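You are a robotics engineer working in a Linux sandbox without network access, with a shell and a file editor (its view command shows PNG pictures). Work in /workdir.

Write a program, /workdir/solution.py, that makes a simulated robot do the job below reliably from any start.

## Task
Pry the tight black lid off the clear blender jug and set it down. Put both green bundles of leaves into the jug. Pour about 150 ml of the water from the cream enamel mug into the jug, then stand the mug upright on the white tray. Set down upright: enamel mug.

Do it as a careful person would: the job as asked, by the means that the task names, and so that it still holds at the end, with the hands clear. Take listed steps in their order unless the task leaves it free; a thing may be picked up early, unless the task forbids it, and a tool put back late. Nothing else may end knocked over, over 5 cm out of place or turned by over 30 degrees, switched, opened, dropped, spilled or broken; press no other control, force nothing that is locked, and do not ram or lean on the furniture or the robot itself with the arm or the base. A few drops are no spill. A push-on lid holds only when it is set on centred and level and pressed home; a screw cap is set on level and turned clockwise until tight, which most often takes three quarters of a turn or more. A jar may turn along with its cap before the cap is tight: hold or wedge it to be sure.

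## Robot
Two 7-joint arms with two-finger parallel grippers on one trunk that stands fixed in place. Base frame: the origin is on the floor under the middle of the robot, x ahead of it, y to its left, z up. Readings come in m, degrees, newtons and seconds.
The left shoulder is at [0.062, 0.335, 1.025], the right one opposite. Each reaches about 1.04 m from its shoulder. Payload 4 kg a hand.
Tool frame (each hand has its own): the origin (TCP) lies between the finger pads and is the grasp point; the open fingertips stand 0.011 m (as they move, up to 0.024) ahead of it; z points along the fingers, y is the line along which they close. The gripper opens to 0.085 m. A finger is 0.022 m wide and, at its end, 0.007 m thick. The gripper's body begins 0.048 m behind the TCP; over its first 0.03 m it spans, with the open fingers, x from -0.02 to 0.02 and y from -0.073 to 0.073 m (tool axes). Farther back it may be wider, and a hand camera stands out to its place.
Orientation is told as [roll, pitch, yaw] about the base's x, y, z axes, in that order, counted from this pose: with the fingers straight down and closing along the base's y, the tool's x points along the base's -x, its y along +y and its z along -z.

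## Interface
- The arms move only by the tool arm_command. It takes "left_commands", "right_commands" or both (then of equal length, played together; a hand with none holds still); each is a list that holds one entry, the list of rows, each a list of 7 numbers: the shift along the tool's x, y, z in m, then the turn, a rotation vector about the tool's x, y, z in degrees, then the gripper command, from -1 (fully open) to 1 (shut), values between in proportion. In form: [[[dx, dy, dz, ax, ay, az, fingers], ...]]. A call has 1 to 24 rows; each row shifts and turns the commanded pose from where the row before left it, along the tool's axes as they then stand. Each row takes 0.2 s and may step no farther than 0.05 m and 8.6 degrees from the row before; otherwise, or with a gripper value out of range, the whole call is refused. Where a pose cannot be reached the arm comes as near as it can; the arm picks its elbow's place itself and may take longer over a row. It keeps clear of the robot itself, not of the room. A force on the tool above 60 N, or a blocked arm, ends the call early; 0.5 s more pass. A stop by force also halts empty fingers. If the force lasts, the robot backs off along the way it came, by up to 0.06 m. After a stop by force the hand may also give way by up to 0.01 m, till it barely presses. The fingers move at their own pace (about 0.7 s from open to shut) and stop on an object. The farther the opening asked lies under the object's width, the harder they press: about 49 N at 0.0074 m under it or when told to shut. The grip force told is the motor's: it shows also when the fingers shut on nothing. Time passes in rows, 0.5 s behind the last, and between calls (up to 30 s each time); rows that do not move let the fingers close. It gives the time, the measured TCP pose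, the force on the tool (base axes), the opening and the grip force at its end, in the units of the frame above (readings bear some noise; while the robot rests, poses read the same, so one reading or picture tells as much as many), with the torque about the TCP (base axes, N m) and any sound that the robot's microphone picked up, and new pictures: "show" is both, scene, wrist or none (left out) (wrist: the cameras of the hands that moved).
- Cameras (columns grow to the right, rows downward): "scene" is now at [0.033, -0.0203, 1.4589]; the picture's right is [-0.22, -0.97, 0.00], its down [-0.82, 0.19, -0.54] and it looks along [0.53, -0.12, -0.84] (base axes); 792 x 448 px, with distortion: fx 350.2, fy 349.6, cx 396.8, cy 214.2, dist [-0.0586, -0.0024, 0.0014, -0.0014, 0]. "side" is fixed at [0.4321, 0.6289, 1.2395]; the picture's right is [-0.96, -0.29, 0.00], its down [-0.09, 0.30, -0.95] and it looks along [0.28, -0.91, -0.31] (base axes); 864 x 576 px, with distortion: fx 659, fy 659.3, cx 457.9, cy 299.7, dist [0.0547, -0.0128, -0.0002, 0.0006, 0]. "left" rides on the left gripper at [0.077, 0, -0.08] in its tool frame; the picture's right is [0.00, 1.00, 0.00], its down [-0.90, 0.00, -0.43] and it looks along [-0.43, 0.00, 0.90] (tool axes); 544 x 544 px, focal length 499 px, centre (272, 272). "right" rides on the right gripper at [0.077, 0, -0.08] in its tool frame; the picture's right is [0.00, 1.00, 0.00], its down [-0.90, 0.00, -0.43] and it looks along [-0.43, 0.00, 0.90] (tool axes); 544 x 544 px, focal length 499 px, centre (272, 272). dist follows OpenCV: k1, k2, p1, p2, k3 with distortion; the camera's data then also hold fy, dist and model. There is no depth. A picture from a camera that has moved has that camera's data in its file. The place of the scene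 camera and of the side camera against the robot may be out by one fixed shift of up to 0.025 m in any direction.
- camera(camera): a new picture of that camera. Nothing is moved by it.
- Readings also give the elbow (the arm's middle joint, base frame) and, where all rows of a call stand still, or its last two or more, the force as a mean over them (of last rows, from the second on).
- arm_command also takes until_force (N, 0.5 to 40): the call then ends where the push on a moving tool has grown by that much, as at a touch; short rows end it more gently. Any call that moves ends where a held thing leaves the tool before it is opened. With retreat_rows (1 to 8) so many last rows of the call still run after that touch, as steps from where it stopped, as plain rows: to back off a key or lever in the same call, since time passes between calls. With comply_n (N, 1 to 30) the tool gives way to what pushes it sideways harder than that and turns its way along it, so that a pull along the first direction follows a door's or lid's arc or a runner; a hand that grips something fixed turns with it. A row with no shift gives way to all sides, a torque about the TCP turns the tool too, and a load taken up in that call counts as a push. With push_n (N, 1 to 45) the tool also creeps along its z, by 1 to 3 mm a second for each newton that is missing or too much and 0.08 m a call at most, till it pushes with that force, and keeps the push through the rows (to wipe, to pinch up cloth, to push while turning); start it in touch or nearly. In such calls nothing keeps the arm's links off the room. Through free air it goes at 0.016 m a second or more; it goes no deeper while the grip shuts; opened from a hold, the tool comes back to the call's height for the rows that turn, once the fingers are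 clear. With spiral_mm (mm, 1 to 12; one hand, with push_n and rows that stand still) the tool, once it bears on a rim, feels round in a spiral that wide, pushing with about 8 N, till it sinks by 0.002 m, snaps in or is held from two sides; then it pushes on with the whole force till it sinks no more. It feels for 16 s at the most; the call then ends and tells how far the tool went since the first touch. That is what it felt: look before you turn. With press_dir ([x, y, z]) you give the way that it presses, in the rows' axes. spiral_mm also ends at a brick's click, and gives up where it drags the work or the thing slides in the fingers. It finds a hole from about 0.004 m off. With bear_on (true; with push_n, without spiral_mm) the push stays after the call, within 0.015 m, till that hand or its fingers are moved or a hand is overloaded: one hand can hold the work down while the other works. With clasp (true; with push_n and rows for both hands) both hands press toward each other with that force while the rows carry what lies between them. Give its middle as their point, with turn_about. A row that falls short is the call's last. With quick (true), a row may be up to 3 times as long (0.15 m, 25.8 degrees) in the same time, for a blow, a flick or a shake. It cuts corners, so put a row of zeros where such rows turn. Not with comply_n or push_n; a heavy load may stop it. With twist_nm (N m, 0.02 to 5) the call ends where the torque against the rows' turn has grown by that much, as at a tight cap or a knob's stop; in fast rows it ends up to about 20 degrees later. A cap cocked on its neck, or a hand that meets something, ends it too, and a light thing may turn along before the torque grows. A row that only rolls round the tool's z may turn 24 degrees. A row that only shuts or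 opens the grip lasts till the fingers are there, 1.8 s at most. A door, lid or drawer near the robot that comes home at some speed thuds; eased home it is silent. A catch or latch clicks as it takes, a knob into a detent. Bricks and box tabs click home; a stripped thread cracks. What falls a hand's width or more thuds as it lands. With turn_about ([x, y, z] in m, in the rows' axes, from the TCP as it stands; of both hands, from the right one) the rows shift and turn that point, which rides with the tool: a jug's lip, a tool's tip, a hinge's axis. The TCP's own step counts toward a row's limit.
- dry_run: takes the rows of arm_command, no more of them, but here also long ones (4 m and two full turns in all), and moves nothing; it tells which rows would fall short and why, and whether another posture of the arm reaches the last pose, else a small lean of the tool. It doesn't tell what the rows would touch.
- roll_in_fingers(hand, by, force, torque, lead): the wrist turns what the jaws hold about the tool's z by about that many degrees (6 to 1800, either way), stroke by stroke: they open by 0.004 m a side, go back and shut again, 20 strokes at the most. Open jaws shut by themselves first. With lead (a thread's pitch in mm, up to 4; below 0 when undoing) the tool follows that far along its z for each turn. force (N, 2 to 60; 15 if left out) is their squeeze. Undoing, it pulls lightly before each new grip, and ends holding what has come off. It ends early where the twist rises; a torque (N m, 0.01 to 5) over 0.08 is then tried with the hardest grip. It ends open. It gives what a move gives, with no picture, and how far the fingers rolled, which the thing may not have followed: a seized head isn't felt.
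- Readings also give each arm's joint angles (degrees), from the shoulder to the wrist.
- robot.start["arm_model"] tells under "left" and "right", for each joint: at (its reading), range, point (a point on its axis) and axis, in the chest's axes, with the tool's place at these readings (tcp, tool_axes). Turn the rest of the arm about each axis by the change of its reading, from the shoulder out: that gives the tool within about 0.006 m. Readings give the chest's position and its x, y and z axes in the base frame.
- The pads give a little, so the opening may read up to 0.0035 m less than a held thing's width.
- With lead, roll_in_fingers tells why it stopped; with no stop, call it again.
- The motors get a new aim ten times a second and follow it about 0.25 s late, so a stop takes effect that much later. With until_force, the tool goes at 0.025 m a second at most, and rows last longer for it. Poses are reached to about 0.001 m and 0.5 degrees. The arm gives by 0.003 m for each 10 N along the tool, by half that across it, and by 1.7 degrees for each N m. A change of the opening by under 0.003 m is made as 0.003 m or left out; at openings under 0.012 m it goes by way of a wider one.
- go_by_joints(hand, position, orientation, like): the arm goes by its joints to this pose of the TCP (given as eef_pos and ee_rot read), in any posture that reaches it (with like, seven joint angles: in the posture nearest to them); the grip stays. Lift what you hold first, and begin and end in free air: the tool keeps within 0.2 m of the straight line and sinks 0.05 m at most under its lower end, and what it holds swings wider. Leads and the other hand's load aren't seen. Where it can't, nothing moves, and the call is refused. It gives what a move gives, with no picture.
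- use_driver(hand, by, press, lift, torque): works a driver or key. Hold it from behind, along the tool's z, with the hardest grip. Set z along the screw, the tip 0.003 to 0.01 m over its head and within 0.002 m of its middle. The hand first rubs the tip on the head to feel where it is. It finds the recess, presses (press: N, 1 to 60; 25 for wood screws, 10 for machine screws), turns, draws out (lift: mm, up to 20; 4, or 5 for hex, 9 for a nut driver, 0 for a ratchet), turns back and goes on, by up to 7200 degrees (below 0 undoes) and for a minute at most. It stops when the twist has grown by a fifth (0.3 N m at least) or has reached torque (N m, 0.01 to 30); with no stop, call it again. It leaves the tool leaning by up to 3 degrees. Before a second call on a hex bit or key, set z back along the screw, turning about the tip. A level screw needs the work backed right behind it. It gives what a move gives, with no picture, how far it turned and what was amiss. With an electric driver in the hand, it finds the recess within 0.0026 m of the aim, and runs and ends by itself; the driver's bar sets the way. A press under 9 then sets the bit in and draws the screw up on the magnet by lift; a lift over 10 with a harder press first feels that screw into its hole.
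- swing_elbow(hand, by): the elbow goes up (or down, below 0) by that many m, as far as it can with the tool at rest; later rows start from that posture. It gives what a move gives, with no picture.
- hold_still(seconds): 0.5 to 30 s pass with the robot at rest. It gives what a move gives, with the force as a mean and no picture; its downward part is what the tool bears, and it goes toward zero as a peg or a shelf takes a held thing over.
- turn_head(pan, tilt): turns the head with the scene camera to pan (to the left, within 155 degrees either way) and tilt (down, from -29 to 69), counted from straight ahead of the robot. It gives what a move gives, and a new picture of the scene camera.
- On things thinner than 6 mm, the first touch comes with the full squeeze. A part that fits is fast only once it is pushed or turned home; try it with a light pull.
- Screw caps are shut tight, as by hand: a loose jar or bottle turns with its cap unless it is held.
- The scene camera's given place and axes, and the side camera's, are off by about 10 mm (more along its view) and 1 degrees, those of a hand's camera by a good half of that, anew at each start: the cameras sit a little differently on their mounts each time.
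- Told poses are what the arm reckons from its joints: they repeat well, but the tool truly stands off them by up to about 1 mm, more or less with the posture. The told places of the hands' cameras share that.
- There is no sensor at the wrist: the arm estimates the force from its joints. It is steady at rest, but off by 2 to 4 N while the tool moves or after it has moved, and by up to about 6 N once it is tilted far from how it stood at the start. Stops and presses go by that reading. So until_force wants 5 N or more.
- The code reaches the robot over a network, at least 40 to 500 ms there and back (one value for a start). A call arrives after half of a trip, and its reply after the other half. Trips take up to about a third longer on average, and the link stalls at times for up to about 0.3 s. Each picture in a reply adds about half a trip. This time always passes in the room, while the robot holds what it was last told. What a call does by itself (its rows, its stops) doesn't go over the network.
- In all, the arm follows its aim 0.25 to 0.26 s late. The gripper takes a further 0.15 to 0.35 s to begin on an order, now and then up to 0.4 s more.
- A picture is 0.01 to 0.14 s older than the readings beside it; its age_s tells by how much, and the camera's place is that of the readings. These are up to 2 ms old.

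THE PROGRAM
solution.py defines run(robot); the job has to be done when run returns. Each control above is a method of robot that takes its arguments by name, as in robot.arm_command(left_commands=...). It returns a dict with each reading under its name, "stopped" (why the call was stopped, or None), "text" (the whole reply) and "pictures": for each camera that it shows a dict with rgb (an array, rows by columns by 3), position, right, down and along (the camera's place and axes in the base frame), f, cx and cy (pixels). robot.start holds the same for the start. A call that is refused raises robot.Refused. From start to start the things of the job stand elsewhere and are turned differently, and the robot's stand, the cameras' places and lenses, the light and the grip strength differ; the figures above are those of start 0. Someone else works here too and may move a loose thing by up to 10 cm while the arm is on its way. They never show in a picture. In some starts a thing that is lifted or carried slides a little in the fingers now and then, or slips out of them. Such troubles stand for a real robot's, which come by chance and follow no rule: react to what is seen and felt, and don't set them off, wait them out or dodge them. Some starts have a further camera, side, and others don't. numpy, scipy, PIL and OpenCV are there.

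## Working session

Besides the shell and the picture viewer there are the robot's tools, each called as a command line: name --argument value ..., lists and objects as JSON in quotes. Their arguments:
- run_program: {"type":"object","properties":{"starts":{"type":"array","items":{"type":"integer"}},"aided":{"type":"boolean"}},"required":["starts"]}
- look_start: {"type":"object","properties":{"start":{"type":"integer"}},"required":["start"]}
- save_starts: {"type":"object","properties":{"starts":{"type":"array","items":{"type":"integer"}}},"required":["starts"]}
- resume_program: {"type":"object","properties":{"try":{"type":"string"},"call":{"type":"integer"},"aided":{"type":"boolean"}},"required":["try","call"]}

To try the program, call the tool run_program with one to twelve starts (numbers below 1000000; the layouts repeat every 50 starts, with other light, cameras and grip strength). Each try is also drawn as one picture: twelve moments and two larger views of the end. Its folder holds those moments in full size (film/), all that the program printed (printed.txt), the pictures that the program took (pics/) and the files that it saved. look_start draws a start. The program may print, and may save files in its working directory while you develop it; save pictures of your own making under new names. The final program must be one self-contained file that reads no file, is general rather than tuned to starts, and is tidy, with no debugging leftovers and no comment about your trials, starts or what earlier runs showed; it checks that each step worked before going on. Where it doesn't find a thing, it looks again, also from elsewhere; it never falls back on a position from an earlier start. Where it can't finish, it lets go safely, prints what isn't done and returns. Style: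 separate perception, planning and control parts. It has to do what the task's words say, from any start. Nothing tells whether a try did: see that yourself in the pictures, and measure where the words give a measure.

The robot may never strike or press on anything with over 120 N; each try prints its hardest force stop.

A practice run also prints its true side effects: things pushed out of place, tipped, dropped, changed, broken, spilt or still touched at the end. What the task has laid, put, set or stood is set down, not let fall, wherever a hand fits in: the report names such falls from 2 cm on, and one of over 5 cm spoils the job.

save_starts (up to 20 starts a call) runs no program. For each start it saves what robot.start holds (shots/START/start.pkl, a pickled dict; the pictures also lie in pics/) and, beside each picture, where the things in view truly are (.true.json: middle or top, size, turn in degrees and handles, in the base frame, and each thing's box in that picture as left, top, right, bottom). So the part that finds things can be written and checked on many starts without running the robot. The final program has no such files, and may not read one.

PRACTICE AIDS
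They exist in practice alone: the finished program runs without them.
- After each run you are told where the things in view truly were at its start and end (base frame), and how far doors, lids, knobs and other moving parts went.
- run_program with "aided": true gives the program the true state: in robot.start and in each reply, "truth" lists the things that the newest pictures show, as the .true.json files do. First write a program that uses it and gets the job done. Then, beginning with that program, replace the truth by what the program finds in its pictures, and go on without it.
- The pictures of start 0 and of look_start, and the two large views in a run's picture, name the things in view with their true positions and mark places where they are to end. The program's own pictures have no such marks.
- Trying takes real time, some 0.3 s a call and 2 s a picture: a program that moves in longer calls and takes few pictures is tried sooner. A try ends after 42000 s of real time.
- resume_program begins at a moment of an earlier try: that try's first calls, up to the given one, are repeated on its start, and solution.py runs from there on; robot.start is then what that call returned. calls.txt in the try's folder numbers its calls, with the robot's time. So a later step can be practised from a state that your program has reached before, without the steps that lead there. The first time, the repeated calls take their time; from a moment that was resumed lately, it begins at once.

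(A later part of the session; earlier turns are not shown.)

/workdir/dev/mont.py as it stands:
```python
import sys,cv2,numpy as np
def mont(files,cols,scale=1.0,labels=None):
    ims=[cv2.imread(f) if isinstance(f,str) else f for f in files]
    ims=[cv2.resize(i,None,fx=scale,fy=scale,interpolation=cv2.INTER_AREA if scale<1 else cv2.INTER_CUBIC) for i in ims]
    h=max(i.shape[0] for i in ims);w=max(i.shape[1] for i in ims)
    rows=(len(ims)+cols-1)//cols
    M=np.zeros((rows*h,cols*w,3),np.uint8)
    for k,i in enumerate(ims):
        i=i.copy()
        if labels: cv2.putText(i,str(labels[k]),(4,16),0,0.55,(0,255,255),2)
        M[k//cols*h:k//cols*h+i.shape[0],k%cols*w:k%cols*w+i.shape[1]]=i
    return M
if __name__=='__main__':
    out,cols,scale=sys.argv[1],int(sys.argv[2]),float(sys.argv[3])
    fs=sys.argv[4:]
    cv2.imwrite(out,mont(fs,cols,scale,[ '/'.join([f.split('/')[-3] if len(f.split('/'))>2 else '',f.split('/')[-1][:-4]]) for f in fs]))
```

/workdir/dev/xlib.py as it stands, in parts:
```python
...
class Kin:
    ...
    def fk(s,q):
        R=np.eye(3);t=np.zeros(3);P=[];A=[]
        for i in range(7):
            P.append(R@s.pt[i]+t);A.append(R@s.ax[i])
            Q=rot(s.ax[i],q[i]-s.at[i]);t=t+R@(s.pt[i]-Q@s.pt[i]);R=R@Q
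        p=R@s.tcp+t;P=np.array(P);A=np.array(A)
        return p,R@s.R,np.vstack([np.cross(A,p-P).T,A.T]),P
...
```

View /workdir/dev/m2.jpg

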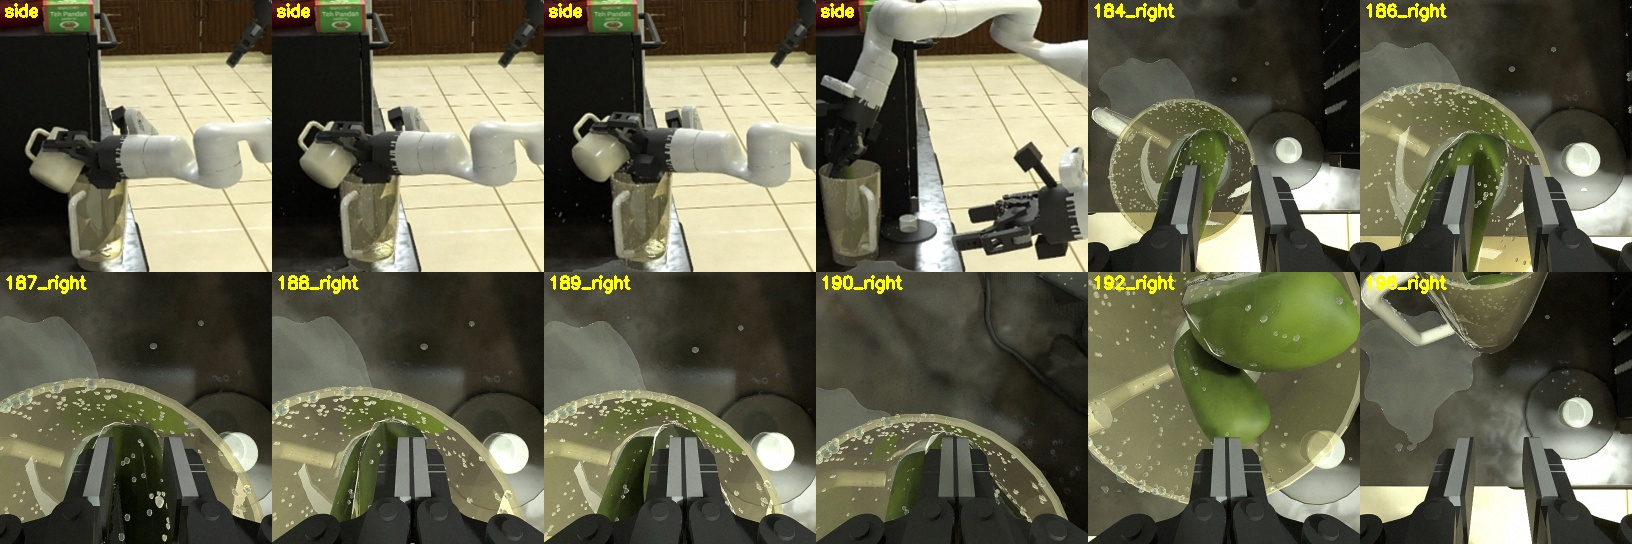

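```bash
cd /workdir; python3 - <<'EOF'
import pickle,numpy as np,sys
exec(open('dev/xlib.py').read())
np.set_printoptions(precision=4,suppress=True)
s=pickle.load(open('shots/9/start.pkl','rb'))
print([k for k in s])
for h in('left','right'):
    k=Kin(s,h);p,R,J,P=k.fk(np.zeros(7));print(h,'tcp',p,'\nR',R,'\nP',P,'\nA',J[3:].T, k.rng.T)
print(s['chest position'],s['chest axes'])
print({k:v for k,v in s['pictures']['left'].items() if k!='rgb'})
EOF
python3 -c "
import cv2;print(cv2.__version__)"; cat runs/011_start9/pics/133_left.json
```

```text
['stopped', 'text', 'time_s', 'left_eef_pos', 'left_ee_rot', 'left_ft_force', 'left_ft_torque', 'left_finger_gap', 'left_grip_force', 'left_joint angles', 'left_elbow', 'right_eef_pos', 'right_ee_rot', 'right_ft_force', 'right_ft_torque', 'right_finger_gap', 'right_grip_force', 'right_joint angles', 'right_elbow', 'chest position', 'chest axes', 'head pan, tilt', 'pictures', 'arm_model']
left tcp [0.06   0.3288 2.0694] 
R [[-1.     -0.0001 -0.0001]
 [ 0.0001 -1.      0.    ]
 [-0.0001  0.      1.    ]] 
P [[0.06   0.33   0.8964]
 [0.0601 0.3354 1.0248]
 [0.06   0.3418 1.2351]
 [0.06   0.3354 1.4455]
 [0.06   0.329  1.6539]
 [0.06   0.3288 1.7599]
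 [0.06   0.3287 1.9273]] 
A [[ 0.      0.     -1.    ]
 [ 0.0001  1.      0.    ]
 [-0.      0.      1.    ]
 [ 0.      1.     -0.0001]
 [-0.0001  0.      1.    ]
 [ 0.0001  1.     -0.    ]
 [-0.0001  0.      1.    ]] [[-175. -126. -175.    2. -175. -117. -175.]
 [ 175.  126.  175.  145.  175.  117.  175.]]
right tcp [ 0.0601 -0.3288  2.0694] 
R [[-1.  0.  0.]
 [-0. -1. -0.]
 [ 0. -0.  1.]] 
P [[ 0.06   -0.33    0.8964]
 [ 0.06   -0.3353  1.0248]
 [ 0.06   -0.3418  1.2351]
 [ 0.0601 -0.3354  1.4455]
 [ 0.06   -0.3289  1.654 ]
 [ 0.0601 -0.3288  1.7599]
 [ 0.0601 -0.3287  1.9273]] 
A [[ 0.      0.      1.    ]
 [ 0.      1.      0.    ]
 [-0.0001 -0.     -1.    ]
 [-0.      1.     -0.    ]
 [-0.0001  0.     -1.    ]
 [-0.0001  1.      0.    ]
 [-0.      0.     -1.    ]] [[-175. -126. -175.    2. -175. -117. -175.]
 [ 175.  126.  175.  145.  175.  117.  175.]]
[0.0001, -0.0, 1.0249] [[1.0, 0.0, 0.0], [0.0, 1.0, 0.0], [0.0, 0.0, 1.0]]
{'position': array([0.2821, 0.1167, 1.2355]), 'right': array([-0.0004,  1.    ,  0.0012]), 'down': array([ 0.9033, -0.0001,  0.429 ]), 'along': array([ 0.429 ,  0.0013, -0.9033]), 'f': 499.3, 'cx': 272.0, 'cy': 272.0, 'age_s': 0.025}
4.12.0
{"position": [0.5398, 0.3596, 0.9069], "right": [0.6427, -0.7661, 0.0026], "down": [-0.4974, -0.42, -0.7591], "along": [0.5826, 0.4866, -0.651], "f": 499.3, "cx": 272.0, "cy": 272.0, "age_s": 0.021}
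```

```bash
mkdir -p /workdir/src; cd /workdir/src
cat > a_head.py <<'EOF'
"""Pry the lid off a blender jug, put two bundles of leaves in, pour in 150 ml of water
and stand the mug on the tray.

Parts, in order: dimensions, geometry, perception, planning, control, the job.
Lengths are in metres and angles in degrees. A pose is a 4 x 4 matrix in the base frame.
"""
import itertools
from dataclasses import dataclass, field, replace

import cv2
import numpy as np
from scipy import ndimage
from scipy.optimize import brentq, least_squares
from scipy.spatial.transform import Rotation

# ======================================================================================
# Dimensions
# ======================================================================================

COUNTER_Z = 0.76
COUNTER_DEPTH = 0.47
WALL_FITTINGS = 0.045          # how far sockets and plugs stand off the wall
CORD_STRIP = 0.13              # strip along the wall where cords lie
OVEN_DEPTH = 0.38
OVEN_HANDLE = 0.06             # how far the door handle stands out
OVEN_TOP_Z = 1.25              # with the things that stand on it

JUG_HEIGHT = 0.185
JUG_FOOT_R = 0.043
JUG_RIM_R = 0.056
JUG_WALL = 0.003
JUG_HANDLE_R = 0.094           # from the jug's axis to the handle's upright bar
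JUG_HANDLE_Z = (0.05, 0.165)   # lower and upper bar, over the foot
JUG_RIM_Z = COUNTER_Z + JUG_HEIGHT

LID_R = 0.060
LID_HEIGHT = 0.036
KNOB_R = 0.0195
KNOB_TOP_Z = JUG_RIM_Z + LID_HEIGHT

MUG_R = 0.040
MUG_INNER_R = 0.037
MUG_HEIGHT = 0.090
MUG_DEPTH = 0.087
MUG_HANDLE_R = 0.068

TRAY_HALF = np.array([0.19, 0.12])
TRAY_FLOOR_Z = COUNTER_Z + 0.004
TRAY_RIM_Z = COUNTER_Z + 0.016
BOX_TOP_Z = COUNTER_Z + 0.07

BUNDLE_LENGTH = 0.15
BUNDLE_R = 0.021

WATER_ML = 150.0
FULL_OPENING = 0.085
UP = np.array([0.0, 0.0, 1.0])


class Failed(Exception):
    """A step could not be done."""

EOF
cat > b_geom.py <<'EOF'

# ======================================================================================
# Geometry
# ======================================================================================

def unit(vector):
    vector = np.asarray(vector, float)
    return vector / np.maximum(np.linalg.norm(vector, axis=-1, keepdims=True), 1e-12)


def wrap(angle):
    return (angle + 180.0) % 360.0 - 180.0


def heading(azimuth, dip=0.0):
    """Unit vector at this azimuth, dipping below the horizon by dip."""
    azimuth, dip = np.radians(azimuth), np.radians(dip)
    return np.array([np.cos(azimuth) * np.cos(dip), np.sin(azimuth) * np.cos(dip), -np.sin(dip)])


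def azimuth_of(vector):
    return float(np.degrees(np.arctan2(vector[1], vector[0])))


def at_height(point, z):
    return np.array([point[0], point[1], z])


def distance_2d(a, b):
    return float(np.hypot(a[0] - b[0], a[1] - b[1]))


def turn(axis, angle):
    return Rotation.from_rotvec(unit(axis) * np.radians(angle)).as_matrix()


def make_pose(position, axes=np.eye(3)):
    pose = np.eye(4)
    pose[:3, :3], pose[:3, 3] = axes, position
    return pose


def standing_pose(foot, yaw):
    return make_pose(foot, turn(UP, yaw))


def tool_axes(azimuth, dip):
    """Fingers along heading(azimuth, dip), closing horizontally, the camera on top."""
    along, closing = heading(azimuth, dip), heading(azimuth - 90)
    return np.column_stack([np.cross(closing, along), closing, along])


def shifted(pose, offset):
    return make_pose(pose[:3, 3] + offset, pose[:3, :3])


def backed_off(pose, distance):
    return shifted(pose, -distance * pose[:3, 2])


def transform(pose, points):
    """Points (n, 3) carried by one pose or by an array of poses."""
    return points @ np.swapaxes(pose[..., :3, :3], -1, -2) + pose[..., None, :3, 3]


def turn_between(a, b):
    """Rotation vectors in radians, in base axes, that take poses a to poses b."""
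    change = b[..., :3, :3] @ np.swapaxes(a[..., :3, :3], -1, -2)
    vectors = Rotation.from_matrix(change.reshape(-1, 3, 3), **TRUSTED).as_rotvec()
    return vectors.reshape(change.shape[:-1])


def separation(a, b):
    """Distance and angle between poses."""
    return (np.linalg.norm(b[..., :3, 3] - a[..., :3, 3], axis=-1),
            np.degrees(np.linalg.norm(turn_between(a, b), axis=-1)))


def densify(keys, step, turn_step):
    """Evenly spaced poses along paths given by their key poses (..., keys, 4, 4)."""
    poses = [keys[..., 0, :, :]]
    for index in range(1, keys.shape[-3]):
        a, b = keys[..., index - 1, :, :], keys[..., index, :, :]
        distance, angle = separation(a, b)
        count = int(np.ceil(max(np.max(distance) / step, np.max(angle) / turn_step, 1e-6)))
        rotation = Rotation.from_rotvec(turn_between(a, b).reshape(-1, 3) / count).as_matrix()
        rotation = rotation.reshape(a.shape[:-2] + (3, 3))
        for _ in range(count):
            pose = poses[-1].copy()
            pose[..., :3, :3] = rotation @ pose[..., :3, :3]
            pose[..., :3, 3] += (b[..., :3, 3] - a[..., :3, 3]) / count
            poses.append(pose)
    return np.stack(poses, axis=-3)

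EOF
sed -i 's/, \*\*TRUSTED//' b_geom.py
python3 -c "
import scipy;print(scipy.__version__)
from scipy.spatial.transform import Rotation as R
import numpy as np,time
M=R.random(1000).as_matrix();t=time.time()
for i in range(100):R.from_matrix(M).as_rotvec()
print((time.time()-t)*10,'ms')
t=time.time()
for i in range(100):M@M
print((time.time()-t)*10,'ms')"
```

```text
1.16.1
0.5850672721862793 ms
0.021979808807373047 ms
```

```bash
cd /workdir/src
cat > d_plan.py <<'EOF'

# ======================================================================================
# Planning: solids, the arm's model and path search
# ======================================================================================

@dataclass
class Box:
    pose: np.ndarray
    half: np.ndarray

    @classmethod
    def between(cls, low, high):
        low, high = np.array(low), np.array(high)
        return cls(make_pose((low + high) / 2), (high - low) / 2)

    def distance(self, points):
        excess = np.abs((points - self.pose[:3, 3]) @ self.pose[:3, :3]) - self.half
        outside = np.maximum(excess, 0)
        deepest = np.maximum(np.maximum(excess[:, 0], excess[:, 1]), excess[:, 2])
        return np.sqrt(np.einsum("ij,ij->i", outside, outside)) + np.minimum(deepest, 0)


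@dataclass
class Rod:
    start: np.ndarray
    end: np.ndarray
    radius: float

    def distance(self, points):
        span = np.subtract(self.end, self.start)
        offset = points - self.start
        offset = offset - np.clip(offset @ span / (span @ span), 0, 1)[:, None] * span
        return np.sqrt(np.einsum("ij,ij->i", offset, offset)) - self.radius


@dataclass
class Lathe:
    """A wall round an upright axis; its profile is a rod in (radius, height)."""
    axis: np.ndarray
    profile: Rod

    def distance(self, points):
        radius = np.hypot(points[:, 0] - self.axis[0], points[:, 1] - self.axis[1])
        return self.profile.distance(np.column_stack([radius, points[:, 2]]))


def clearance(centres, radii, solids):
    """Least distance from sets of balls (..., balls, 3) to the solids."""
    points = centres.reshape(-1, 3)
    nearest = np.full(len(points), 1.0)
    for solid in solids:
        np.minimum(nearest, solid.distance(points), out=nearest)
    return (nearest.reshape(centres.shape[:-1]) - radii).min(axis=-1)


def fingertip_reach(opening):
    """How far the fingertips stand ahead of the TCP; they swing forward as they close."""
    return np.sqrt(0.0572 ** 2 - (0.0376 - (FULL_OPENING - opening) / 2) ** 2) - 0.0321


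def hand_balls(opening):
    """Balls (x, y, z, radius) in the tool frame that cover gripper, camera and wrist."""
    tip, pad = fingertip_reach(opening), opening / 2
    finger = [(0.007, pad + 0.004, tip - 0.004, 0.0045), (0.006, pad + 0.005, tip - 0.014, 0.0055),
              (0.005, pad + 0.0075, tip - 0.026, 0.0075), (0.004, pad + 0.012, tip - 0.039, 0.0115),
              (0.005, pad + 0.021, tip - 0.051, 0.012), (0.004, pad / 2 + 0.036, -0.056, 0.015),
              (0.0, 0.052, -0.078, 0.02), (0.0, 0.02, -0.072, 0.021)]
    balls = {(x * a, y * b, z, r) for x, y, z, r in finger for a in (1, -1) for b in (1, -1)}
    body = [(0, 0, -0.105, 0.041), (0, 0, -0.14, 0.046), (0, 0, -0.18, 0.052),
            (0, 0, -0.225, 0.054), (0, 0, -0.268, 0.058), (0, 0, -0.309, 0.068),
            (0.083, 0, -0.093, 0.025), (0.055, 0, -0.11, 0.018),
            (0.055, 0.025, -0.165, 0.028), (0.055, -0.025, -0.165, 0.028)]
    return np.array(sorted(balls) + body)


def carried(balls, pose):
    """Balls of a thing, restated in the frame in which the thing has this pose."""
    return np.column_stack([transform(pose, balls[:, :3]), balls[:, 3]])


class Arm:
    """Kinematics of one arm. All methods take whole arrays of postures or poses."""

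    SWIVELS = np.radians([-75, -50, -25, 0, 25, 50, 75])
    LINK_RADIUS = 0.066
    LEVER = 0.3                # metres that count as much as one radian

    def __init__(self, model, chest):
        self.low, self.high = np.array(model["range"], float).T
        self.points, self.axes = np.array(model["point"]) + chest, unit(model["axis"])
        axes = Rotation.from_matrix(np.transpose(model["tool_axes"])).as_matrix()
        self.tool = make_pose(np.array(model["tcp"]) + chest, axes)
        self.points, self.axes, self.tool = self.forward(-np.array(model["at"], float))
        self.shoulder = self.points[1]

    def forward(self, joints):
        """A point on each joint's axis, the axes, and the tool's pose."""
        angles = np.radians(joints)[..., None, None]
        frame = np.broadcast_to(np.eye(4), joints.shape[:-1] + (4, 4))
        points, axes = [], []
        for index, (point, axis) in enumerate(zip(self.points, self.axes)):
            points.append(frame[..., :3, :3] @ point + frame[..., :3, 3])
            axes.append(frame[..., :3, :3] @ axis)
            twist = np.zeros((4, 4))
            twist[:3, :3] = np.cross(np.eye(3), axis)
            twist[:3, 3] = np.cross(point, axis)
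            angle = angles[..., index, :, :]
            frame = frame @ (np.eye(4) + np.sin(angle) * twist + (1 - np.cos(angle)) * (twist @ twist))
        return np.stack(points, -2), np.stack(axes, -2), frame @ self.tool

    def postures(self, poses):
        """Rough postures (poses, choices, 7) with various elbow places and both wrist bends."""
        upper, fore, hand = np.diff([*self.points[[1, 3, 5], 2], self.tool[2, 3]])
        reach = (poses[:, :3, 3] - hand * poses[:, :3, 2] - self.shoulder)[:, None]
        length = np.clip(np.linalg.norm(reach, axis=-1, keepdims=True), 0.15, upper + fore - 1e-4)
        line = unit(reach)
        aside = unit(np.cross(UP, line))
        outward = (np.cos(self.SWIVELS)[:, None] * np.cross(line, aside)
                   + np.sin(self.SWIVELS)[:, None] * aside)
        lift = np.arccos((upper ** 2 + length ** 2 - fore ** 2) / (2 * upper * length))
        bend = np.arccos((length ** 2 - upper ** 2 - fore ** 2) / (2 * upper * fore))
        hinge = np.cross(outward, line)

        def link_axes(angle):
            along = np.cos(angle) * line + np.sin(angle) * outward
            return np.stack([np.cross(hinge, along), hinge, along], -1)

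        def ball_joint(axes):
            return np.degrees(np.stack([np.arctan2(axes[..., 1, 2], axes[..., 0, 2]),
                                        np.arccos(np.clip(axes[..., 2, 2], -1, 1)),
                                        np.arctan2(axes[..., 2, 1], -axes[..., 2, 0])], -1))

        shoulder = ball_joint(link_axes(lift))
        elbow = np.broadcast_to(np.degrees(bend), shoulder[..., :1].shape)
        wrist = ball_joint(np.swapaxes(link_axes(lift - bend), -1, -2)
                           @ poses[:, None, :3, :3] @ self.tool[:3, :3].T)
        branches = [np.concatenate([shoulder, elbow, angles], -1)
                    for angles in (wrist, wrap(wrist * [1, -1, 1] + [180, 0, 180]))]
        return np.concatenate(branches, 1) * np.round(self.axes[:, 1] + self.axes[:, 2])

    def converge(self, joints, poses, rounds):
        """Least joint motion toward the poses, as the robot makes it; also what is left."""
        for _ in range(rounds):
            points, axes, tool = self.forward(joints)
            error = np.concatenate([poses[..., :3, 3] - tool[..., :3, 3],
                                    self.LEVER * turn_between(tool, poses)], -1)
            columns = np.concatenate([np.cross(axes, tool[..., None, :3, 3] - points),
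                                      self.LEVER * axes], -1)
            gram = np.swapaxes(columns, -1, -2) @ columns + 1e-5 * np.eye(6)
            change = (columns @ np.linalg.solve(gram, error[..., None]))[..., 0]
            joints = joints + np.clip(np.degrees(change), -25, 25)
        return joints, np.linalg.norm(error, axis=-1)

    def track(self, joints, paths):
        """Postures along the paths (n, steps, 4, 4), and the worst miss on each."""
        postures, miss = [], 0
        for index in range(paths.shape[1]):
            joints, error = self.converge(joints, paths[:, index], 2 if index else 4)
            postures.append(joints)
            miss = np.maximum(miss, error)
        return np.stack(postures, 1), miss

    def slack(self, joints):
        """Degrees to the nearest joint limit; the elbow also has to stay bent."""
        room = np.minimum(joints - self.low, self.high - joints).min(axis=-1)
        return np.minimum(room, joints[..., 3] - 10)

    def link_clearance(self, points, solids):
        shares = np.array([0.25, 0.5, 0.75, 1.0])[:, None]
        shoulder, elbow, wrist = (points[..., None, index, :] for index in (1, 3, 5))
        centres = np.concatenate([shoulder + shares[1:] * (elbow - shoulder),
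                                  elbow + shares[:3] * (wrist - elbow)], -2)
        return clearance(centres, self.LINK_RADIUS, solids)

    def solids(self, joints, opening):
        """This arm as an obstacle to the other."""
        points, _, tool = self.forward(joints)
        tip, pad = fingertip_reach(opening), opening / 2
        rods = [((0, 0, -0.309), (0, 0, -0.105), 0.055), ((0, -0.05, -0.07), (0, 0.05, -0.07), 0.025),
                ((0.08, 0, -0.09), (0.05, 0, -0.165), 0.035),
                ((0, pad, tip - 0.012), (0, pad + 0.015, -0.04), 0.016),
                ((0, -pad, tip - 0.012), (0, -pad - 0.015, -0.04), 0.016)]
        return ([Rod(points[1], points[3], 0.07), Rod(points[3], points[5], 0.07)]
                + [Rod(*transform(tool, np.array([a, b])), radius) for a, b, radius in rods])


@dataclass
class Option:
    """One way to do a step: the tool's key poses, how little it is liked, and its details."""
    keys: list
    cost: float = 0.0
    detail: object = None


@dataclass
class Plan:
    """An option that the arm can follow, from the posture first to the posture last."""
    keys: list
    cost: float
    detail: object
    first: np.ndarray
    last: np.ndarray


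def shortfall(value, wanted):
    return np.clip(1 - value / wanted, 0, None)


def search(arm, joints, options, balls, solids, from_here=False, most=600):
    """The options that can be followed without a collision, as plans, the best first.

    Each option begins in a posture of its own, or with from_here in the given one."""
    if not options:
        return []
    keys = np.array([option.keys for option in options])
    wrists = keys[..., :3, 3] - 0.309 * keys[..., :3, 2]
    chosen = np.flatnonzero(np.linalg.norm(wrists - arm.shoulder, axis=-1).max(axis=1) < 0.732)
    if not len(chosen):
        return []
    paths = densify(keys[chosen], 0.025, 8)
    room = clearance(transform(paths, balls[:, :3]), balls[:, 3], solids)
    cost = np.array([options[index].cost for index in chosen]) + shortfall(room.min(axis=1), 0.015)
    free = np.flatnonzero(room.min(axis=1) > 0)
    if not len(free):
        return []

    starts = np.tile(joints, (len(free), 1, 1)) if from_here else arm.postures(paths[free, 0])
    owner, starts = np.repeat(free, starts.shape[1]), starts.reshape(-1, 7)
    cost = cost[owner] + np.abs(starts - joints).mean(axis=1) / 150
    trial = np.flatnonzero(arm.slack(starts) > (-90 if from_here else 6))
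    rank = cost[trial] + 1.5 * shortfall(arm.slack(starts[trial]), 30) ** 2
    trial = trial[np.argsort(rank)]

    plans = {}
    for batch in np.split(trial, range(most, len(trial), most)):
        if plans or not len(batch):
            break
        postures, miss = arm.track(starts[batch], paths[owner[batch]])
        slack = arm.slack(postures)
        slack = (slack[:, 1:] if from_here else slack).min(axis=1)
        room = arm.link_clearance(arm.forward(postures)[0], solids).min(axis=1)
        total = cost[batch] + 1.5 * shortfall(slack, 30) ** 2 + 1.5 * shortfall(room, 0.06) ** 2
        for index in np.argsort(total):
            number = chosen[owner[batch[index]]]
            if miss[index] < 0.008 and slack[index] > 4 and room[index] > 0 and number not in plans:
                option = options[number]
                plans[number] = Plan(option.keys, total[index], option.detail,
                                     postures[index, 0], postures[index, -1])
    return list(plans.values())


def find_route(arm, start, goal, balls, solids, random):
    """Postures that lead from start to goal in free air, by way of two others; or None."""
    shares = np.linspace(0, 1, 13)[1:, None]
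    best = np.linspace(start, goal, 4)[None]
    for spread in (0, 15, 35, 20, 10, 5):
        routes = np.repeat(best, 80 if spread else 1, axis=0)
        noise = random.normal(0, spread, (len(routes) - 1, 3, 7))
        routes[1:, 1:3] += noise[:, :1] * 0.8 + noise[:, 1:] * 0.6
        routes[:, 1:3] = np.clip(routes[:, 1:3], arm.low + 6, arm.high - 6)
        legs = np.diff(routes, axis=1)
        postures = (routes[:, :3, None] + shares * legs[:, :, None]).reshape(len(routes), -1, 7)
        points, _, tools = arm.forward(postures)
        room = np.minimum(clearance(transform(tools, balls[:, :3]), balls[:, 3], solids),
                          arm.link_clearance(points, solids))
        travel = np.linalg.norm(np.diff(tools[..., :3, 3], axis=1), axis=-1)
        cost = (30 * (shortfall(room[:, 1:], 0.05) ** 2 * (travel + 0.003)).sum(axis=1)
                + travel.sum(axis=1) + np.linalg.norm(legs, axis=-1).sum(axis=1) / 300
                + 100 * np.clip(-room.min(axis=1), 0, None))
        index = np.argmin(cost)
        best, room = routes[index][None], room[index]
        if not spread and room.min() > min(0.035, room[0] - 0.002, room[-1] - 0.002):
            return [start, goal]
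    return list(best[0]) if room.min() > min(0.005, room[0] - 0.001, room[-1] - 0.001) else None

EOF
cat > /tmp/t1.py <<'EOF'
import pickle,time
src=''.join(open('/workdir/src/'+f).read() for f in('a_head.py','b_geom.py','d_plan.py'));exec(src)
np.set_printoptions(precision=3,suppress=True)
s=pickle.load(open('/workdir/shots/9/start.pkl','rb'))
for h in('left','right'):
    a=Arm(s['arm_model'][h],np.array(s['chest position']))
    print(a.forward(np.array(s[h+'_joint angles']))[2][:3,3],s[h+'_eef_pos'])
    P=np.array([make_pose([0.6,0.1,0.9],tool_axes(10,50)),make_pose([0.6,-0.2,0.9],tool_axes(-40,20))])
    Q=a.postures(P);T=a.forward(Q)[2];print(separation(T,P[:,None])[0].max(),separation(T,P[:,None])[1].max());print(Q[0,3],Q[0,10])
    opts=[Option([make_pose([0.7,0.1,1.0],tool_axes(az,el)),make_pose([0.7,0.1,0.8],tool_axes(az,el))]) for az in range(-90,90,10) for el in range(10,90,10)]
    so=[Box.between([0.5,-2,0],[1,2,0.76]),Rod(np.array([0.6,-0.1,0.76]),np.array([0.6,-0.1,0.95]),0.06)]*8
    q=np.array(s[h+'_joint angles'])
    t=time.time();pl=search(a,q,opts,hand_balls(0.05),so);print(len(pl),time.time()-t,pl[0].cost,pl[0].first)
    t=time.time();print(find_route(a,q,pl[0].first,hand_balls(0.05),so,np.random.default_rng(0)),time.time()-t)
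    t=time.time();print(find_route(a,q,pl[0].last,hand_balls(0.05),so,np.random.default_rng(0)),time.time()-t)
EOF
python3 /tmp/t1.py
```

```text
[0.358 0.116 1.156] [0.3581, 0.1164, 1.1555]
0.01893541388517245 0.01598380948018529
[  38.123   33.537    0.     105.821   70.076   30.597 -107.672] [  38.123   33.537    0.     105.821 -109.924  -30.597   72.328]
102 0.09269928932189941 0.19918130353309405 [ -6.843  56.552   0.147  73.75  -84.388  81.3   129.602]
[array([ 32.3,   7.4,  -3.8,  78.4,   0.5,  94.2, 144. ]), array([ -6.843,  56.552,   0.147,  73.75 , -84.388,  81.3  , 129.602])] 0.0020236968994140625
[array([ 32.3,   7.4,  -3.8,  78.4,   0.5,  94.2, 144. ]), array([ -7.045,  78.08 ,  -0.263,  67.193, -86.567,  79.877, 144.711])] 0.0017316341400146484
[ 0.421 -0.185  1.156] [0.4204, -0.1848, 1.156]
0.018632061729205944 0.008343648239284095
[ 49.359  42.477  -0.     86.591  55.374  29.694 -83.658] [  49.359   42.477   -0.      86.591 -124.626  -29.694   96.342]
48 0.0714576244354248 0.31653434636306843 [ 23.128  49.934 -31.122  50.979  33.612  55.555 -20.574]
[array([ -7.1,  13.6, -39.1,  73.8,   8.7,  95.4, 149.7]), array([ 23.128,  49.934, -31.122,  50.979,  33.612,  55.555, -20.574])] 0.0019254684448242188
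[array([ -7.1,  13.6, -39.1,  73.8,   8.7,  95.4, 149.7]), array([ 18.083,  39.17 , -48.319,  69.311,  29.961,  88.564,  72.819]), array([ 20.216,  52.575, -37.335,  62.831,  43.713,  59.445,  19.785]), array([ 24.839,  60.554, -21.988,  65.691,  41.096,  30.369, -32.31 ])] 0.36661696434020996
```

```bash
cd /workdir/src
cat > f_ctrl.py <<'EOF'

# ======================================================================================
# Control
# ======================================================================================

class Link:
    """The robot's calls, its newest readings and the sounds that it has heard."""

    def __init__(self, robot):
        self.robot, self.readings, self.sounds = robot, robot.start, []

    def call(self, name, **arguments):
        try:
            reply = getattr(self.robot, name)(**arguments)
        except self.robot.Refused as refusal:
            raise Failed(f"{name} was refused: {refusal}") from None
        if "left_eef_pos" in reply:
            self.readings = reply
        if reply.get("heard"):
            self.sounds.append(str(reply["heard"]))
        return reply

    def wait(self, seconds):
        self.call("hold_still", seconds=seconds)


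class Hand:
    """One arm with its gripper and camera. It keeps track of the commanded pose, its aim."""

    LEVEL_DOWN = np.diag([-1.0, 1.0, -1.0])        # the tool's axes at roll = pitch = yaw = 0

    def __init__(self, link, side):
        self.link, self.side = link, side
        self.arm = Arm(link.readings["arm_model"][side], np.array(link.readings["chest position"]))
        self.aim, self.opening = self.pose, FULL_OPENING
        self.mount_error = np.eye(4)

    def read(self, name):
        return np.array(self.link.readings[f"{self.side}_{name}"], float)

    @property
    def pose(self):
        axes = Rotation.from_euler("xyz", self.read("ee_rot"), degrees=True).as_matrix()
        return make_pose(self.read("eef_pos"), axes @ self.LEVEL_DOWN)

    @property
    def joints(self):
        return self.read("joint angles")

    @property
    def gap(self):
        return float(self.read("finger_gap"))

    @property
    def squeeze(self):
        return float(self.read("grip_force"))

    def view(self):
        return View(self.link.call("camera", camera=self.side)["pictures"][self.side], self.mount_error)

    def send(self, steps, **options):
        """Play rows of six numbers. Returns whether a touch that was asked for ended them."""
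        fingers = float(np.clip(1 - 2 * self.opening / FULL_OPENING, -1, 1))
        rows = [[*map(float, step), fingers] for step in steps]
        reply = self.link.call("arm_command", **{f"{self.side}_commands": [rows]}, **options)
        stop = reply["stopped"]
        short = any("out of reach" in key for key in reply)
        if stop or short:
            self.aim = self.pose
        if stop and "left the tool" in stop:
            raise Slipped("it slipped out of the fingers")
        if short or (stop and "as was asked" not in stop):
            raise Failed(stop or f"the {self.side} arm fell short of a pose")
        return bool(stop)

    def move(self, *keys, step=0.03, turn_step=6.0, **options):
        """Go straight from key pose to key pose; step and turn_step, per row, set the pace."""
        poses = densify(np.array([self.aim, *keys]), step, turn_step)
        changes = np.linalg.inv(poses[:-1]) @ poses[1:]
        steps = np.column_stack([changes[:, :3, 3],
                                 Rotation.from_matrix(changes[:, :3, :3]).as_rotvec(degrees=True)])
        for first in range(0, len(steps), 24):
            self.aim = poses[min(first + 24, len(steps))]
            if self.send(steps[first:first + 24], **options):
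                return True
        return False

    def settle(self, pose):
        """In free air, take out what the tool stands off this pose."""
        distance, angle = separation(self.pose, pose)
        if distance > 0.0012 or angle > 0.8:
            self.aim = self.pose
            self.move(pose, step=0.01, turn_step=3)
        self.aim = pose

    def set_opening(self, opening):
        self.opening = opening
        self.send([np.zeros(6)])

    def go_by_joints(self, route, pose):
        """Follow a route of postures in short hops, so that the arm keeps to it."""
        hops = []
        for start, end in zip(route, route[1:]):
            count = int(np.abs(end - start).max() // 70) + 1
            hops += [(joints, self.arm.forward(joints)[2])
                     for joints in np.linspace(start, end, count + 1)[1:]]
        hops[-1] = (route[-1], pose)
        for joints, target in hops:
            angles = Rotation.from_matrix(target[:3, :3] @ self.LEVEL_DOWN).as_euler("xyz", degrees=True)
            reply = self.link.call("go_by_joints", hand=self.side, position=target[:3, 3].tolist(),
                                   orientation=angles.tolist(), like=joints.tolist())
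            self.aim = self.pose if reply["stopped"] else target
            if reply["stopped"]:
                raise (Slipped if "left the tool" in reply["stopped"] else Failed)(reply["stopped"])

EOF
cat >> a_head.py <<'EOF'

class Slipped(Failed):
    """A held thing left the fingers."""

EOF
cat > c_perc.py <<'EOF'

# ======================================================================================
# Perception
# ======================================================================================

class View:
    """A picture with its camera; mount_error corrects the camera's told pose."""

    def __init__(self, picture, mount_error=np.eye(4)):
        self.rgb = np.asarray(picture["rgb"], np.float32)
        axes = np.column_stack([picture["right"], picture["down"], picture["along"]])
        self.pose = make_pose(picture["position"], Rotation.from_matrix(axes).as_matrix()) @ mount_error
        self.eye = self.pose[:3, 3]
        self.focal = np.array([picture["f"], picture.get("fy", picture["f"])])
        self.centre = np.array([picture["cx"], picture["cy"]]) - 0.5
        self.radial = np.array(picture.get("dist", [0.0, 0.0])[:2])

    def project(self, points):
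        local = (np.asarray(points) - self.eye) @ self.pose[:3, :3]
        flat = local[..., :2] / np.maximum(local[..., 2:], 1e-3)
        square = np.minimum((flat ** 2).sum(axis=-1, keepdims=True), 2.2)
        return self.centre + self.focal * flat * (1 + square * (self.radial[0] + square * self.radial[1]))

EOF
cat > ../dev/collect.py <<'EOF'
import pickle,warnings
warnings.simplefilter('ignore')
def run(robot):
    link=Link(robot);H={s:Hand(link,s) for s in('left','right')};rnd=np.random.default_rng(0)
    data=[];T={}
    def note(o):
        for t in o.get('truth') or []:
            k=t['name']
            if 'bundle' in k: k+=str(round(t.get('centre')[2],3))
            T[k]=t
    note(robot.start)
    def keep(tag,cam,o):
        note(o);p=dict(o['pictures'][cam]);p['rgb']=cv2.imencode('.png',p['rgb'])[1]
        data.append(dict(tag=tag,cam=cam,pic=p,truth=o.get('truth'),read={k:v for k,v in link.readings.items() if k not in('pictures','text','truth','arm_model')}))
    def snap(tag,cam): keep(tag,cam,link.call('camera',camera=cam))
    room=[Box.between([0.5,-2,0],[1.2,2,0.99]),Box.between([0.53,-2,0],[1.2,-0.45,1.25]),Box.between([-0.25,-0.5,0],[0.25,0.5,0.77]),Rod(np.array([-0.03,0,0.7]),np.array([-0.03,0,1.5]),0.09)]
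    def go(s,opts,solids):
        h=H[s];o=H['left' if s=='right' else 'right'];so=solids+o.arm.solids(o.joints,o.gap);b=hand_balls(h.opening)
        for pl in search(h.arm,h.joints,opts,b,so)[:3]:
            r=find_route(h.arm,h.joints,pl.first,b,so,rnd)
            if r is None: print('no route');continue
            try: h.go_by_joints(r,pl.keys[0])
            except Failed as e: print('FAILED',e,np.round(r));continue
            print(s,len(r),link.readings['time_s'],pl.first.round(),(h.joints-pl.first).round(),np.round(separation(h.pose,pl.keys[0]),4));return pl
        print('NO PLAN',s)
    def looks(target,dists,dips,azs=range(-90,91,15)):
        out=[]
        for d,dip,az in itertools.product(dists,dips,azs):
            R=tool_axes(az,dip-20);eye=np.array(target)-d*heading(az,dip)
            out.append(Option([make_pose(eye-R@[0.077,0,-0.08],R)],abs(dip-dips[0])/30+abs(d-dists[0])*5))
        return out
    park={s:make_pose([0.28,y*0.66,1.13],tool_axes(y*55,35)) for s,y in(('left',1),('right',-1))}
    for s in('right','left'):
        go(s,[Option([park[s]])],room)
        for g in(0.085,0.05,0.02,0.0):
            H[s].set_opening(g);snap(f'cal',s)
        H[s].set_opening(0.085)
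    for pan,tilt in((-8,42),(-35,35)):
        keep('scene','scene',link.call('turn_head',pan=pan,tilt=tilt))
    tea=T['pandan tea box']['centre'];fx=tea[0]-0.135;oy=tea[1]+0.04
    go('right',[Option([make_pose([0.44,-0.3,1.17],tool_axes(-18,27))])],room);snap('survey','right')
    j=T['blender jug'];J=np.array(j['centre'])-0.0235*heading(j['yaw'])
    so=[Box.between([fx,-2,0],[1.2,2,0.85]),Box.between([fx+0.42,-2,0],[2,2,2]),Box.between([fx+0.02,-2,0],[1.2,oy+0.01,1.25]),Rod(at_height(J,0.8),at_height(J,0.92),0.09)]+room[2:]
    go('right',looks(at_height(J,0.96),(0.27,0.23),(85,75,65)),so);snap('jug','right')
    go('right',looks(at_height(J,0.96),(0.3,),(55,)),so);snap('jug2','right')
    go('right',[Option([park['right']])],so)
    t=T['draining tray'];C=np.array(t.get('top',t.get('centre')))
    go('left',looks(C,(0.52,0.46),(75,65,55)),so);snap('tray','left')
    B=np.mean([v['centre'] for k,v in T.items() if 'bundle' in k],0)
    go('left',looks(B,(0.27,0.23),(85,75,65)),so);snap('bundles','left')
    m=T['enamel cup'];M=np.array(m['centre'])-0.014*heading(m['yaw'])
    go('left',looks(at_height(M,0.85),(0.22,0.19),(85,75,65)),so);snap('mug','left')
    go('left',looks(at_height(M,0.85),(0.45,),(65,55)),so);snap('mug2','left')
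    pickle.dump(dict(data=data,T=T,model=robot.start['arm_model']),open('data.pkl','wb'))
EOF
cat a_head.py b_geom.py c_perc.py d_plan.py f_ctrl.py ../dev/collect.py > ../solution.py
```

```text
(no output)
```

run_program --starts '[2,16]' --aided true

```text
start 2: the program ran to its end; ended at 82 s after 48 calls; force stops 0; side effects: none; picture: runs/012_start2/film.png
truly, at the start (base frame, m): blender jug middle [0.857, -0.468, 0.853], turned 91.0 degrees; pandan bundle middle [0.732, 0.008, 0.787], turned -163.0 degrees; pandan bundle middle [0.747, -0.05, 0.783], turned -155.0 degrees; enamel cup middle [0.684, 0.152, 0.805], turned 0.0 degrees; draining tray top [0.772, -0.123, 0.764], turned -163.0 degrees
truly, at the end (base frame, m): blender jug middle [0.857, -0.468, 0.853], turned 91.0 degrees; pandan bundle middle [0.732, 0.008, 0.787], turned -163.0 degrees; pandan bundle middle [0.747, -0.05, 0.783], turned -155.0 degrees; enamel cup middle [0.684, 0.152, 0.805], turned 0.0 degrees; draining tray top [0.772, -0.123, 0.764], turned -163.0 degrees; oven door middle [0.658, -0.796, 0.981], turned to 0.0 degrees (shut 0.0, open 88.0); pandan tea box middle [0.705, -0.615, 1.197], turned 0.0 degrees
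truly, parts that move: oven door turns from 0 (shut) to 88 (open) degrees: 0 at the start, 0 to 0 on the way, 0 at the end; waffle maker lid turns from 0 (shut) to 95 (open) degrees: -0 at the start, -0 to -0 on the way, -0 at the end; oven socket switch turns from -7 (shut) to 7 (open) degrees: 7 at the start, 7 to 7 on the way, 7 at the end; waffle maker socket switch turns from -7 (shut) to 7 (open) degrees: -7 at the start, -7 to -7 on the way, -7 at the end; blender rotor turns from 0 (shut) to 360 (open) degrees: 0 at the start, 0 to 0 on the way, 0 at the end; sideboard top drawer slides from 0 (shut) to 280 (open) mm: 0 at the start, 0 to 0 on the way, 0 at the end
right 2 6.3 [ 78.  26. 161. 132. -61.  34.  67.] [-3.  1. -1. -0. -1.  2.  1.] [0.0007 0.2236]
left 4 23.6 [ 25.  46. 149. 133. -76.  80.  84.] [ 1. -1.  0.  0.  0. -1. -0.] [0.0007 0.2088]
right 4 42.3 [147.  34. 145. 130.  14.  19. -37.] [-1.  1. -0.  0. -4. -0.  4.] [0.0004 0.2146]
right 4 52.5 [ 11.  39.  34.  53. -11.  59. -17.] [-0. -0. -1.  0.  1. -0. -0.] [0.0005 0.1   ]
right 2 56.1 [ 37.  55.  59.  50.   4.  65. -67.] [ 0. -0. -0.  0.  1. -0. -0.] [2.000e-04 2.626e-01]
right 4 66.4 [ 47.  35. 150. 133. -72.  56.  79.] [-1.  0. -0. -0.  0.  1. -0.] [0.0004 0.3234]
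left 2 72.7 [ 68.  49.  96.  60. -73.  82.  30.] [ 0. -2. -4. -0.  4. -2. -1.] [0.0012 0.3   ]
left 2 75.1 [ 63.  65.  87.  69. -75.  73.  23.] [-0. -2. -4. -0.  4. -2. -1.] [0.0003 0.2236]
left 2 77.4 [ 68.  60.  97.  95. -72.  72.  32.] [ 0. -3. -4. -0.  3. -4. -1.] [0.0004 0.1   ]
left 2 81.5 [ 51.  15.  87. 101. -61.  78.  94.] [-1. -2. -4. -0.  2. -3. -2.] [0.0012 0.1   ]

start 16: the program ran to its end; ended at 62 s after 42 calls; force stops 0; side effects: none; picture: runs/012_start16/film.png
truly, at the start (base frame, m): blender jug middle [0.71, -0.507, 0.853], turned 8.0 degrees; pandan bundle middle [0.675, -0.021, 0.787], turned 168.0 degrees; pandan bundle middle [0.66, -0.079, 0.783], turned 176.0 degrees; enamel cup middle [0.634, 0.125, 0.805], turned 0.0 degrees; draining tray top [0.646, -0.155, 0.764], turned 168.0 degrees; pandan tea box middle [0.655, -0.615, 1.197], turned 0.0 degrees; blender lid middle [0.687, -0.51, 0.964], turned 8.0 degrees
truly, at the end (base frame, m): blender jug middle [0.71, -0.507, 0.853], turned 8.0 degrees; pandan bundle middle [0.675, -0.021, 0.787], turned 168.0 degrees; pandan bundle middle [0.66, -0.079, 0.783], turned 176.0 degrees; enamel cup middle [0.634, 0.125, 0.805], turned 0.0 degrees; draining tray top [0.646, -0.155, 0.764], turned 168.0 degrees; pandan tea box middle [0.655, -0.615, 1.197], turned 0.0 degrees; oven door middle [0.608, -0.796, 0.981], turned to 0.0 degrees (shut 0.0, open 88.0)
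truly, parts that move: oven door turns from 0 (shut) to 88 (open) degrees: 0 at the start, 0 to 0 on the way, 0 at the end; waffle maker lid turns from 0 (shut) to 95 (open) degrees: -0 at the start, -0 to -0 on the way, -0 at the end; blender rotor turns from 0 (shut) to 360 (open) degrees: 0 at the start, 0 to 0 on the way, 0 at the end; oven socket switch turns from -7 (shut) to 7 (open) degrees: 7 at the start, 7 to 7 on the way, 7 at the end; waffle maker socket switch turns from -7 (shut) to 7 (open) degrees: -7 at the start, -7 to -7 on the way, -7 at the end; sideboard top drawer slides from 0 (shut) to 280 (open) mm: 0 at the start, 0 to 0 on the way, 0 at the end
right 2 6.2 [-135.   47. -138.  131.   83.   72.  -79.] [ 1.  1. -0.  0.  0.  1. -0.] [0.0008 0.178 ]
left 4 22.7 [ 25.  46. 149. 133. -76.  80.  84.] [ 1. -1. -0. -0.  0. -1. -1.] [0.0003 0.2065]
right 2 35.7 [ -81.   23. -141.  128.   81.   77. -105.] [ 4.  1.  2. -0.  0.  2. -0.] [0.0004 0.3162]
right 2 39.4 [-47.  39. -77.  69.  58.  82. -50.] [ 0.  0. -0.  0. -0.  0. -0.] [0.001  0.1468]
right 2 43.4 [ -31.   24.  -65.  108.   83.   74. -111.] [ 2. -2.  4.  0. -1. -2.  0.] [0.0005 0.1414]
right 4 51.2 [-135.   47. -138.  131.   83.   72.  -79.] [ 1.  1. -0. -0. -0.  1.  0.] [0.0004 0.2236]
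left 2 55.4 [ 66.  35.  79.  71. -66.  84.  64.] [-1. -2. -4. -0.  3. -2. -1.] [0.0003 0.2561]
left 2 57.2 [ 61.  50.  67.  81. -67.  65.  59.] [-0. -0. -1. -0.  0. -0. -0.] [0.0005 0.1075]
left 2 59.1 [ 64.  42.  81. 104. -67.  62.  68.] [-1. -3. -4. -0.  3. -3. -2.] [0.0009 0.1   ]
left 2 61.8 [ 79.  16. 117. 109. -61.  80.  96.] [-1.  1. -0. -0. -0.  0. -0.] [0.0005 0.2722]
```

```bash
cd /workdir; cat > dev/ds.py <<'EOF'
import pickle,cv2,numpy as np,glob,sys
sys.path.insert(0,'/workdir/dev')
from mont import mont
def load(path):
    D=pickle.load(open(path,'rb'))
    for d in D['data']: d['pic']['rgb']=cv2.imdecode(d['pic']['rgb'],1)
    return D
def bgr(d): return np.ascontiguousarray(d['pic']['rgb'][...,::-1])
EOF
python3 - <<'EOF'
import sys;sys.path.insert(0,'dev')
from ds import *
D=load('runs/012_start2/data.pkl')['data'];E=load('runs/012_start16/data.pkl')['data']
L=[d for d in D if d['cam']!='scene'][1:]+[d for d in E if d['tag'] in('survey','jug','jug2','tray')]
L=[L[i] for i in (0,2,3,6,7,8,9,10,11,12,13,14,15,16,17)]
cv2.imwrite('dev/m1.jpg',mont([bgr(d) for d in L],5,0.6,[d['tag'] for d in L]))
L=[d for d in D+E if d['cam']=='scene']
cv2.imwrite('dev/m2.jpg',mont([bgr(d) for d in L],2,1))
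EOF
```

```text
(no output)
```

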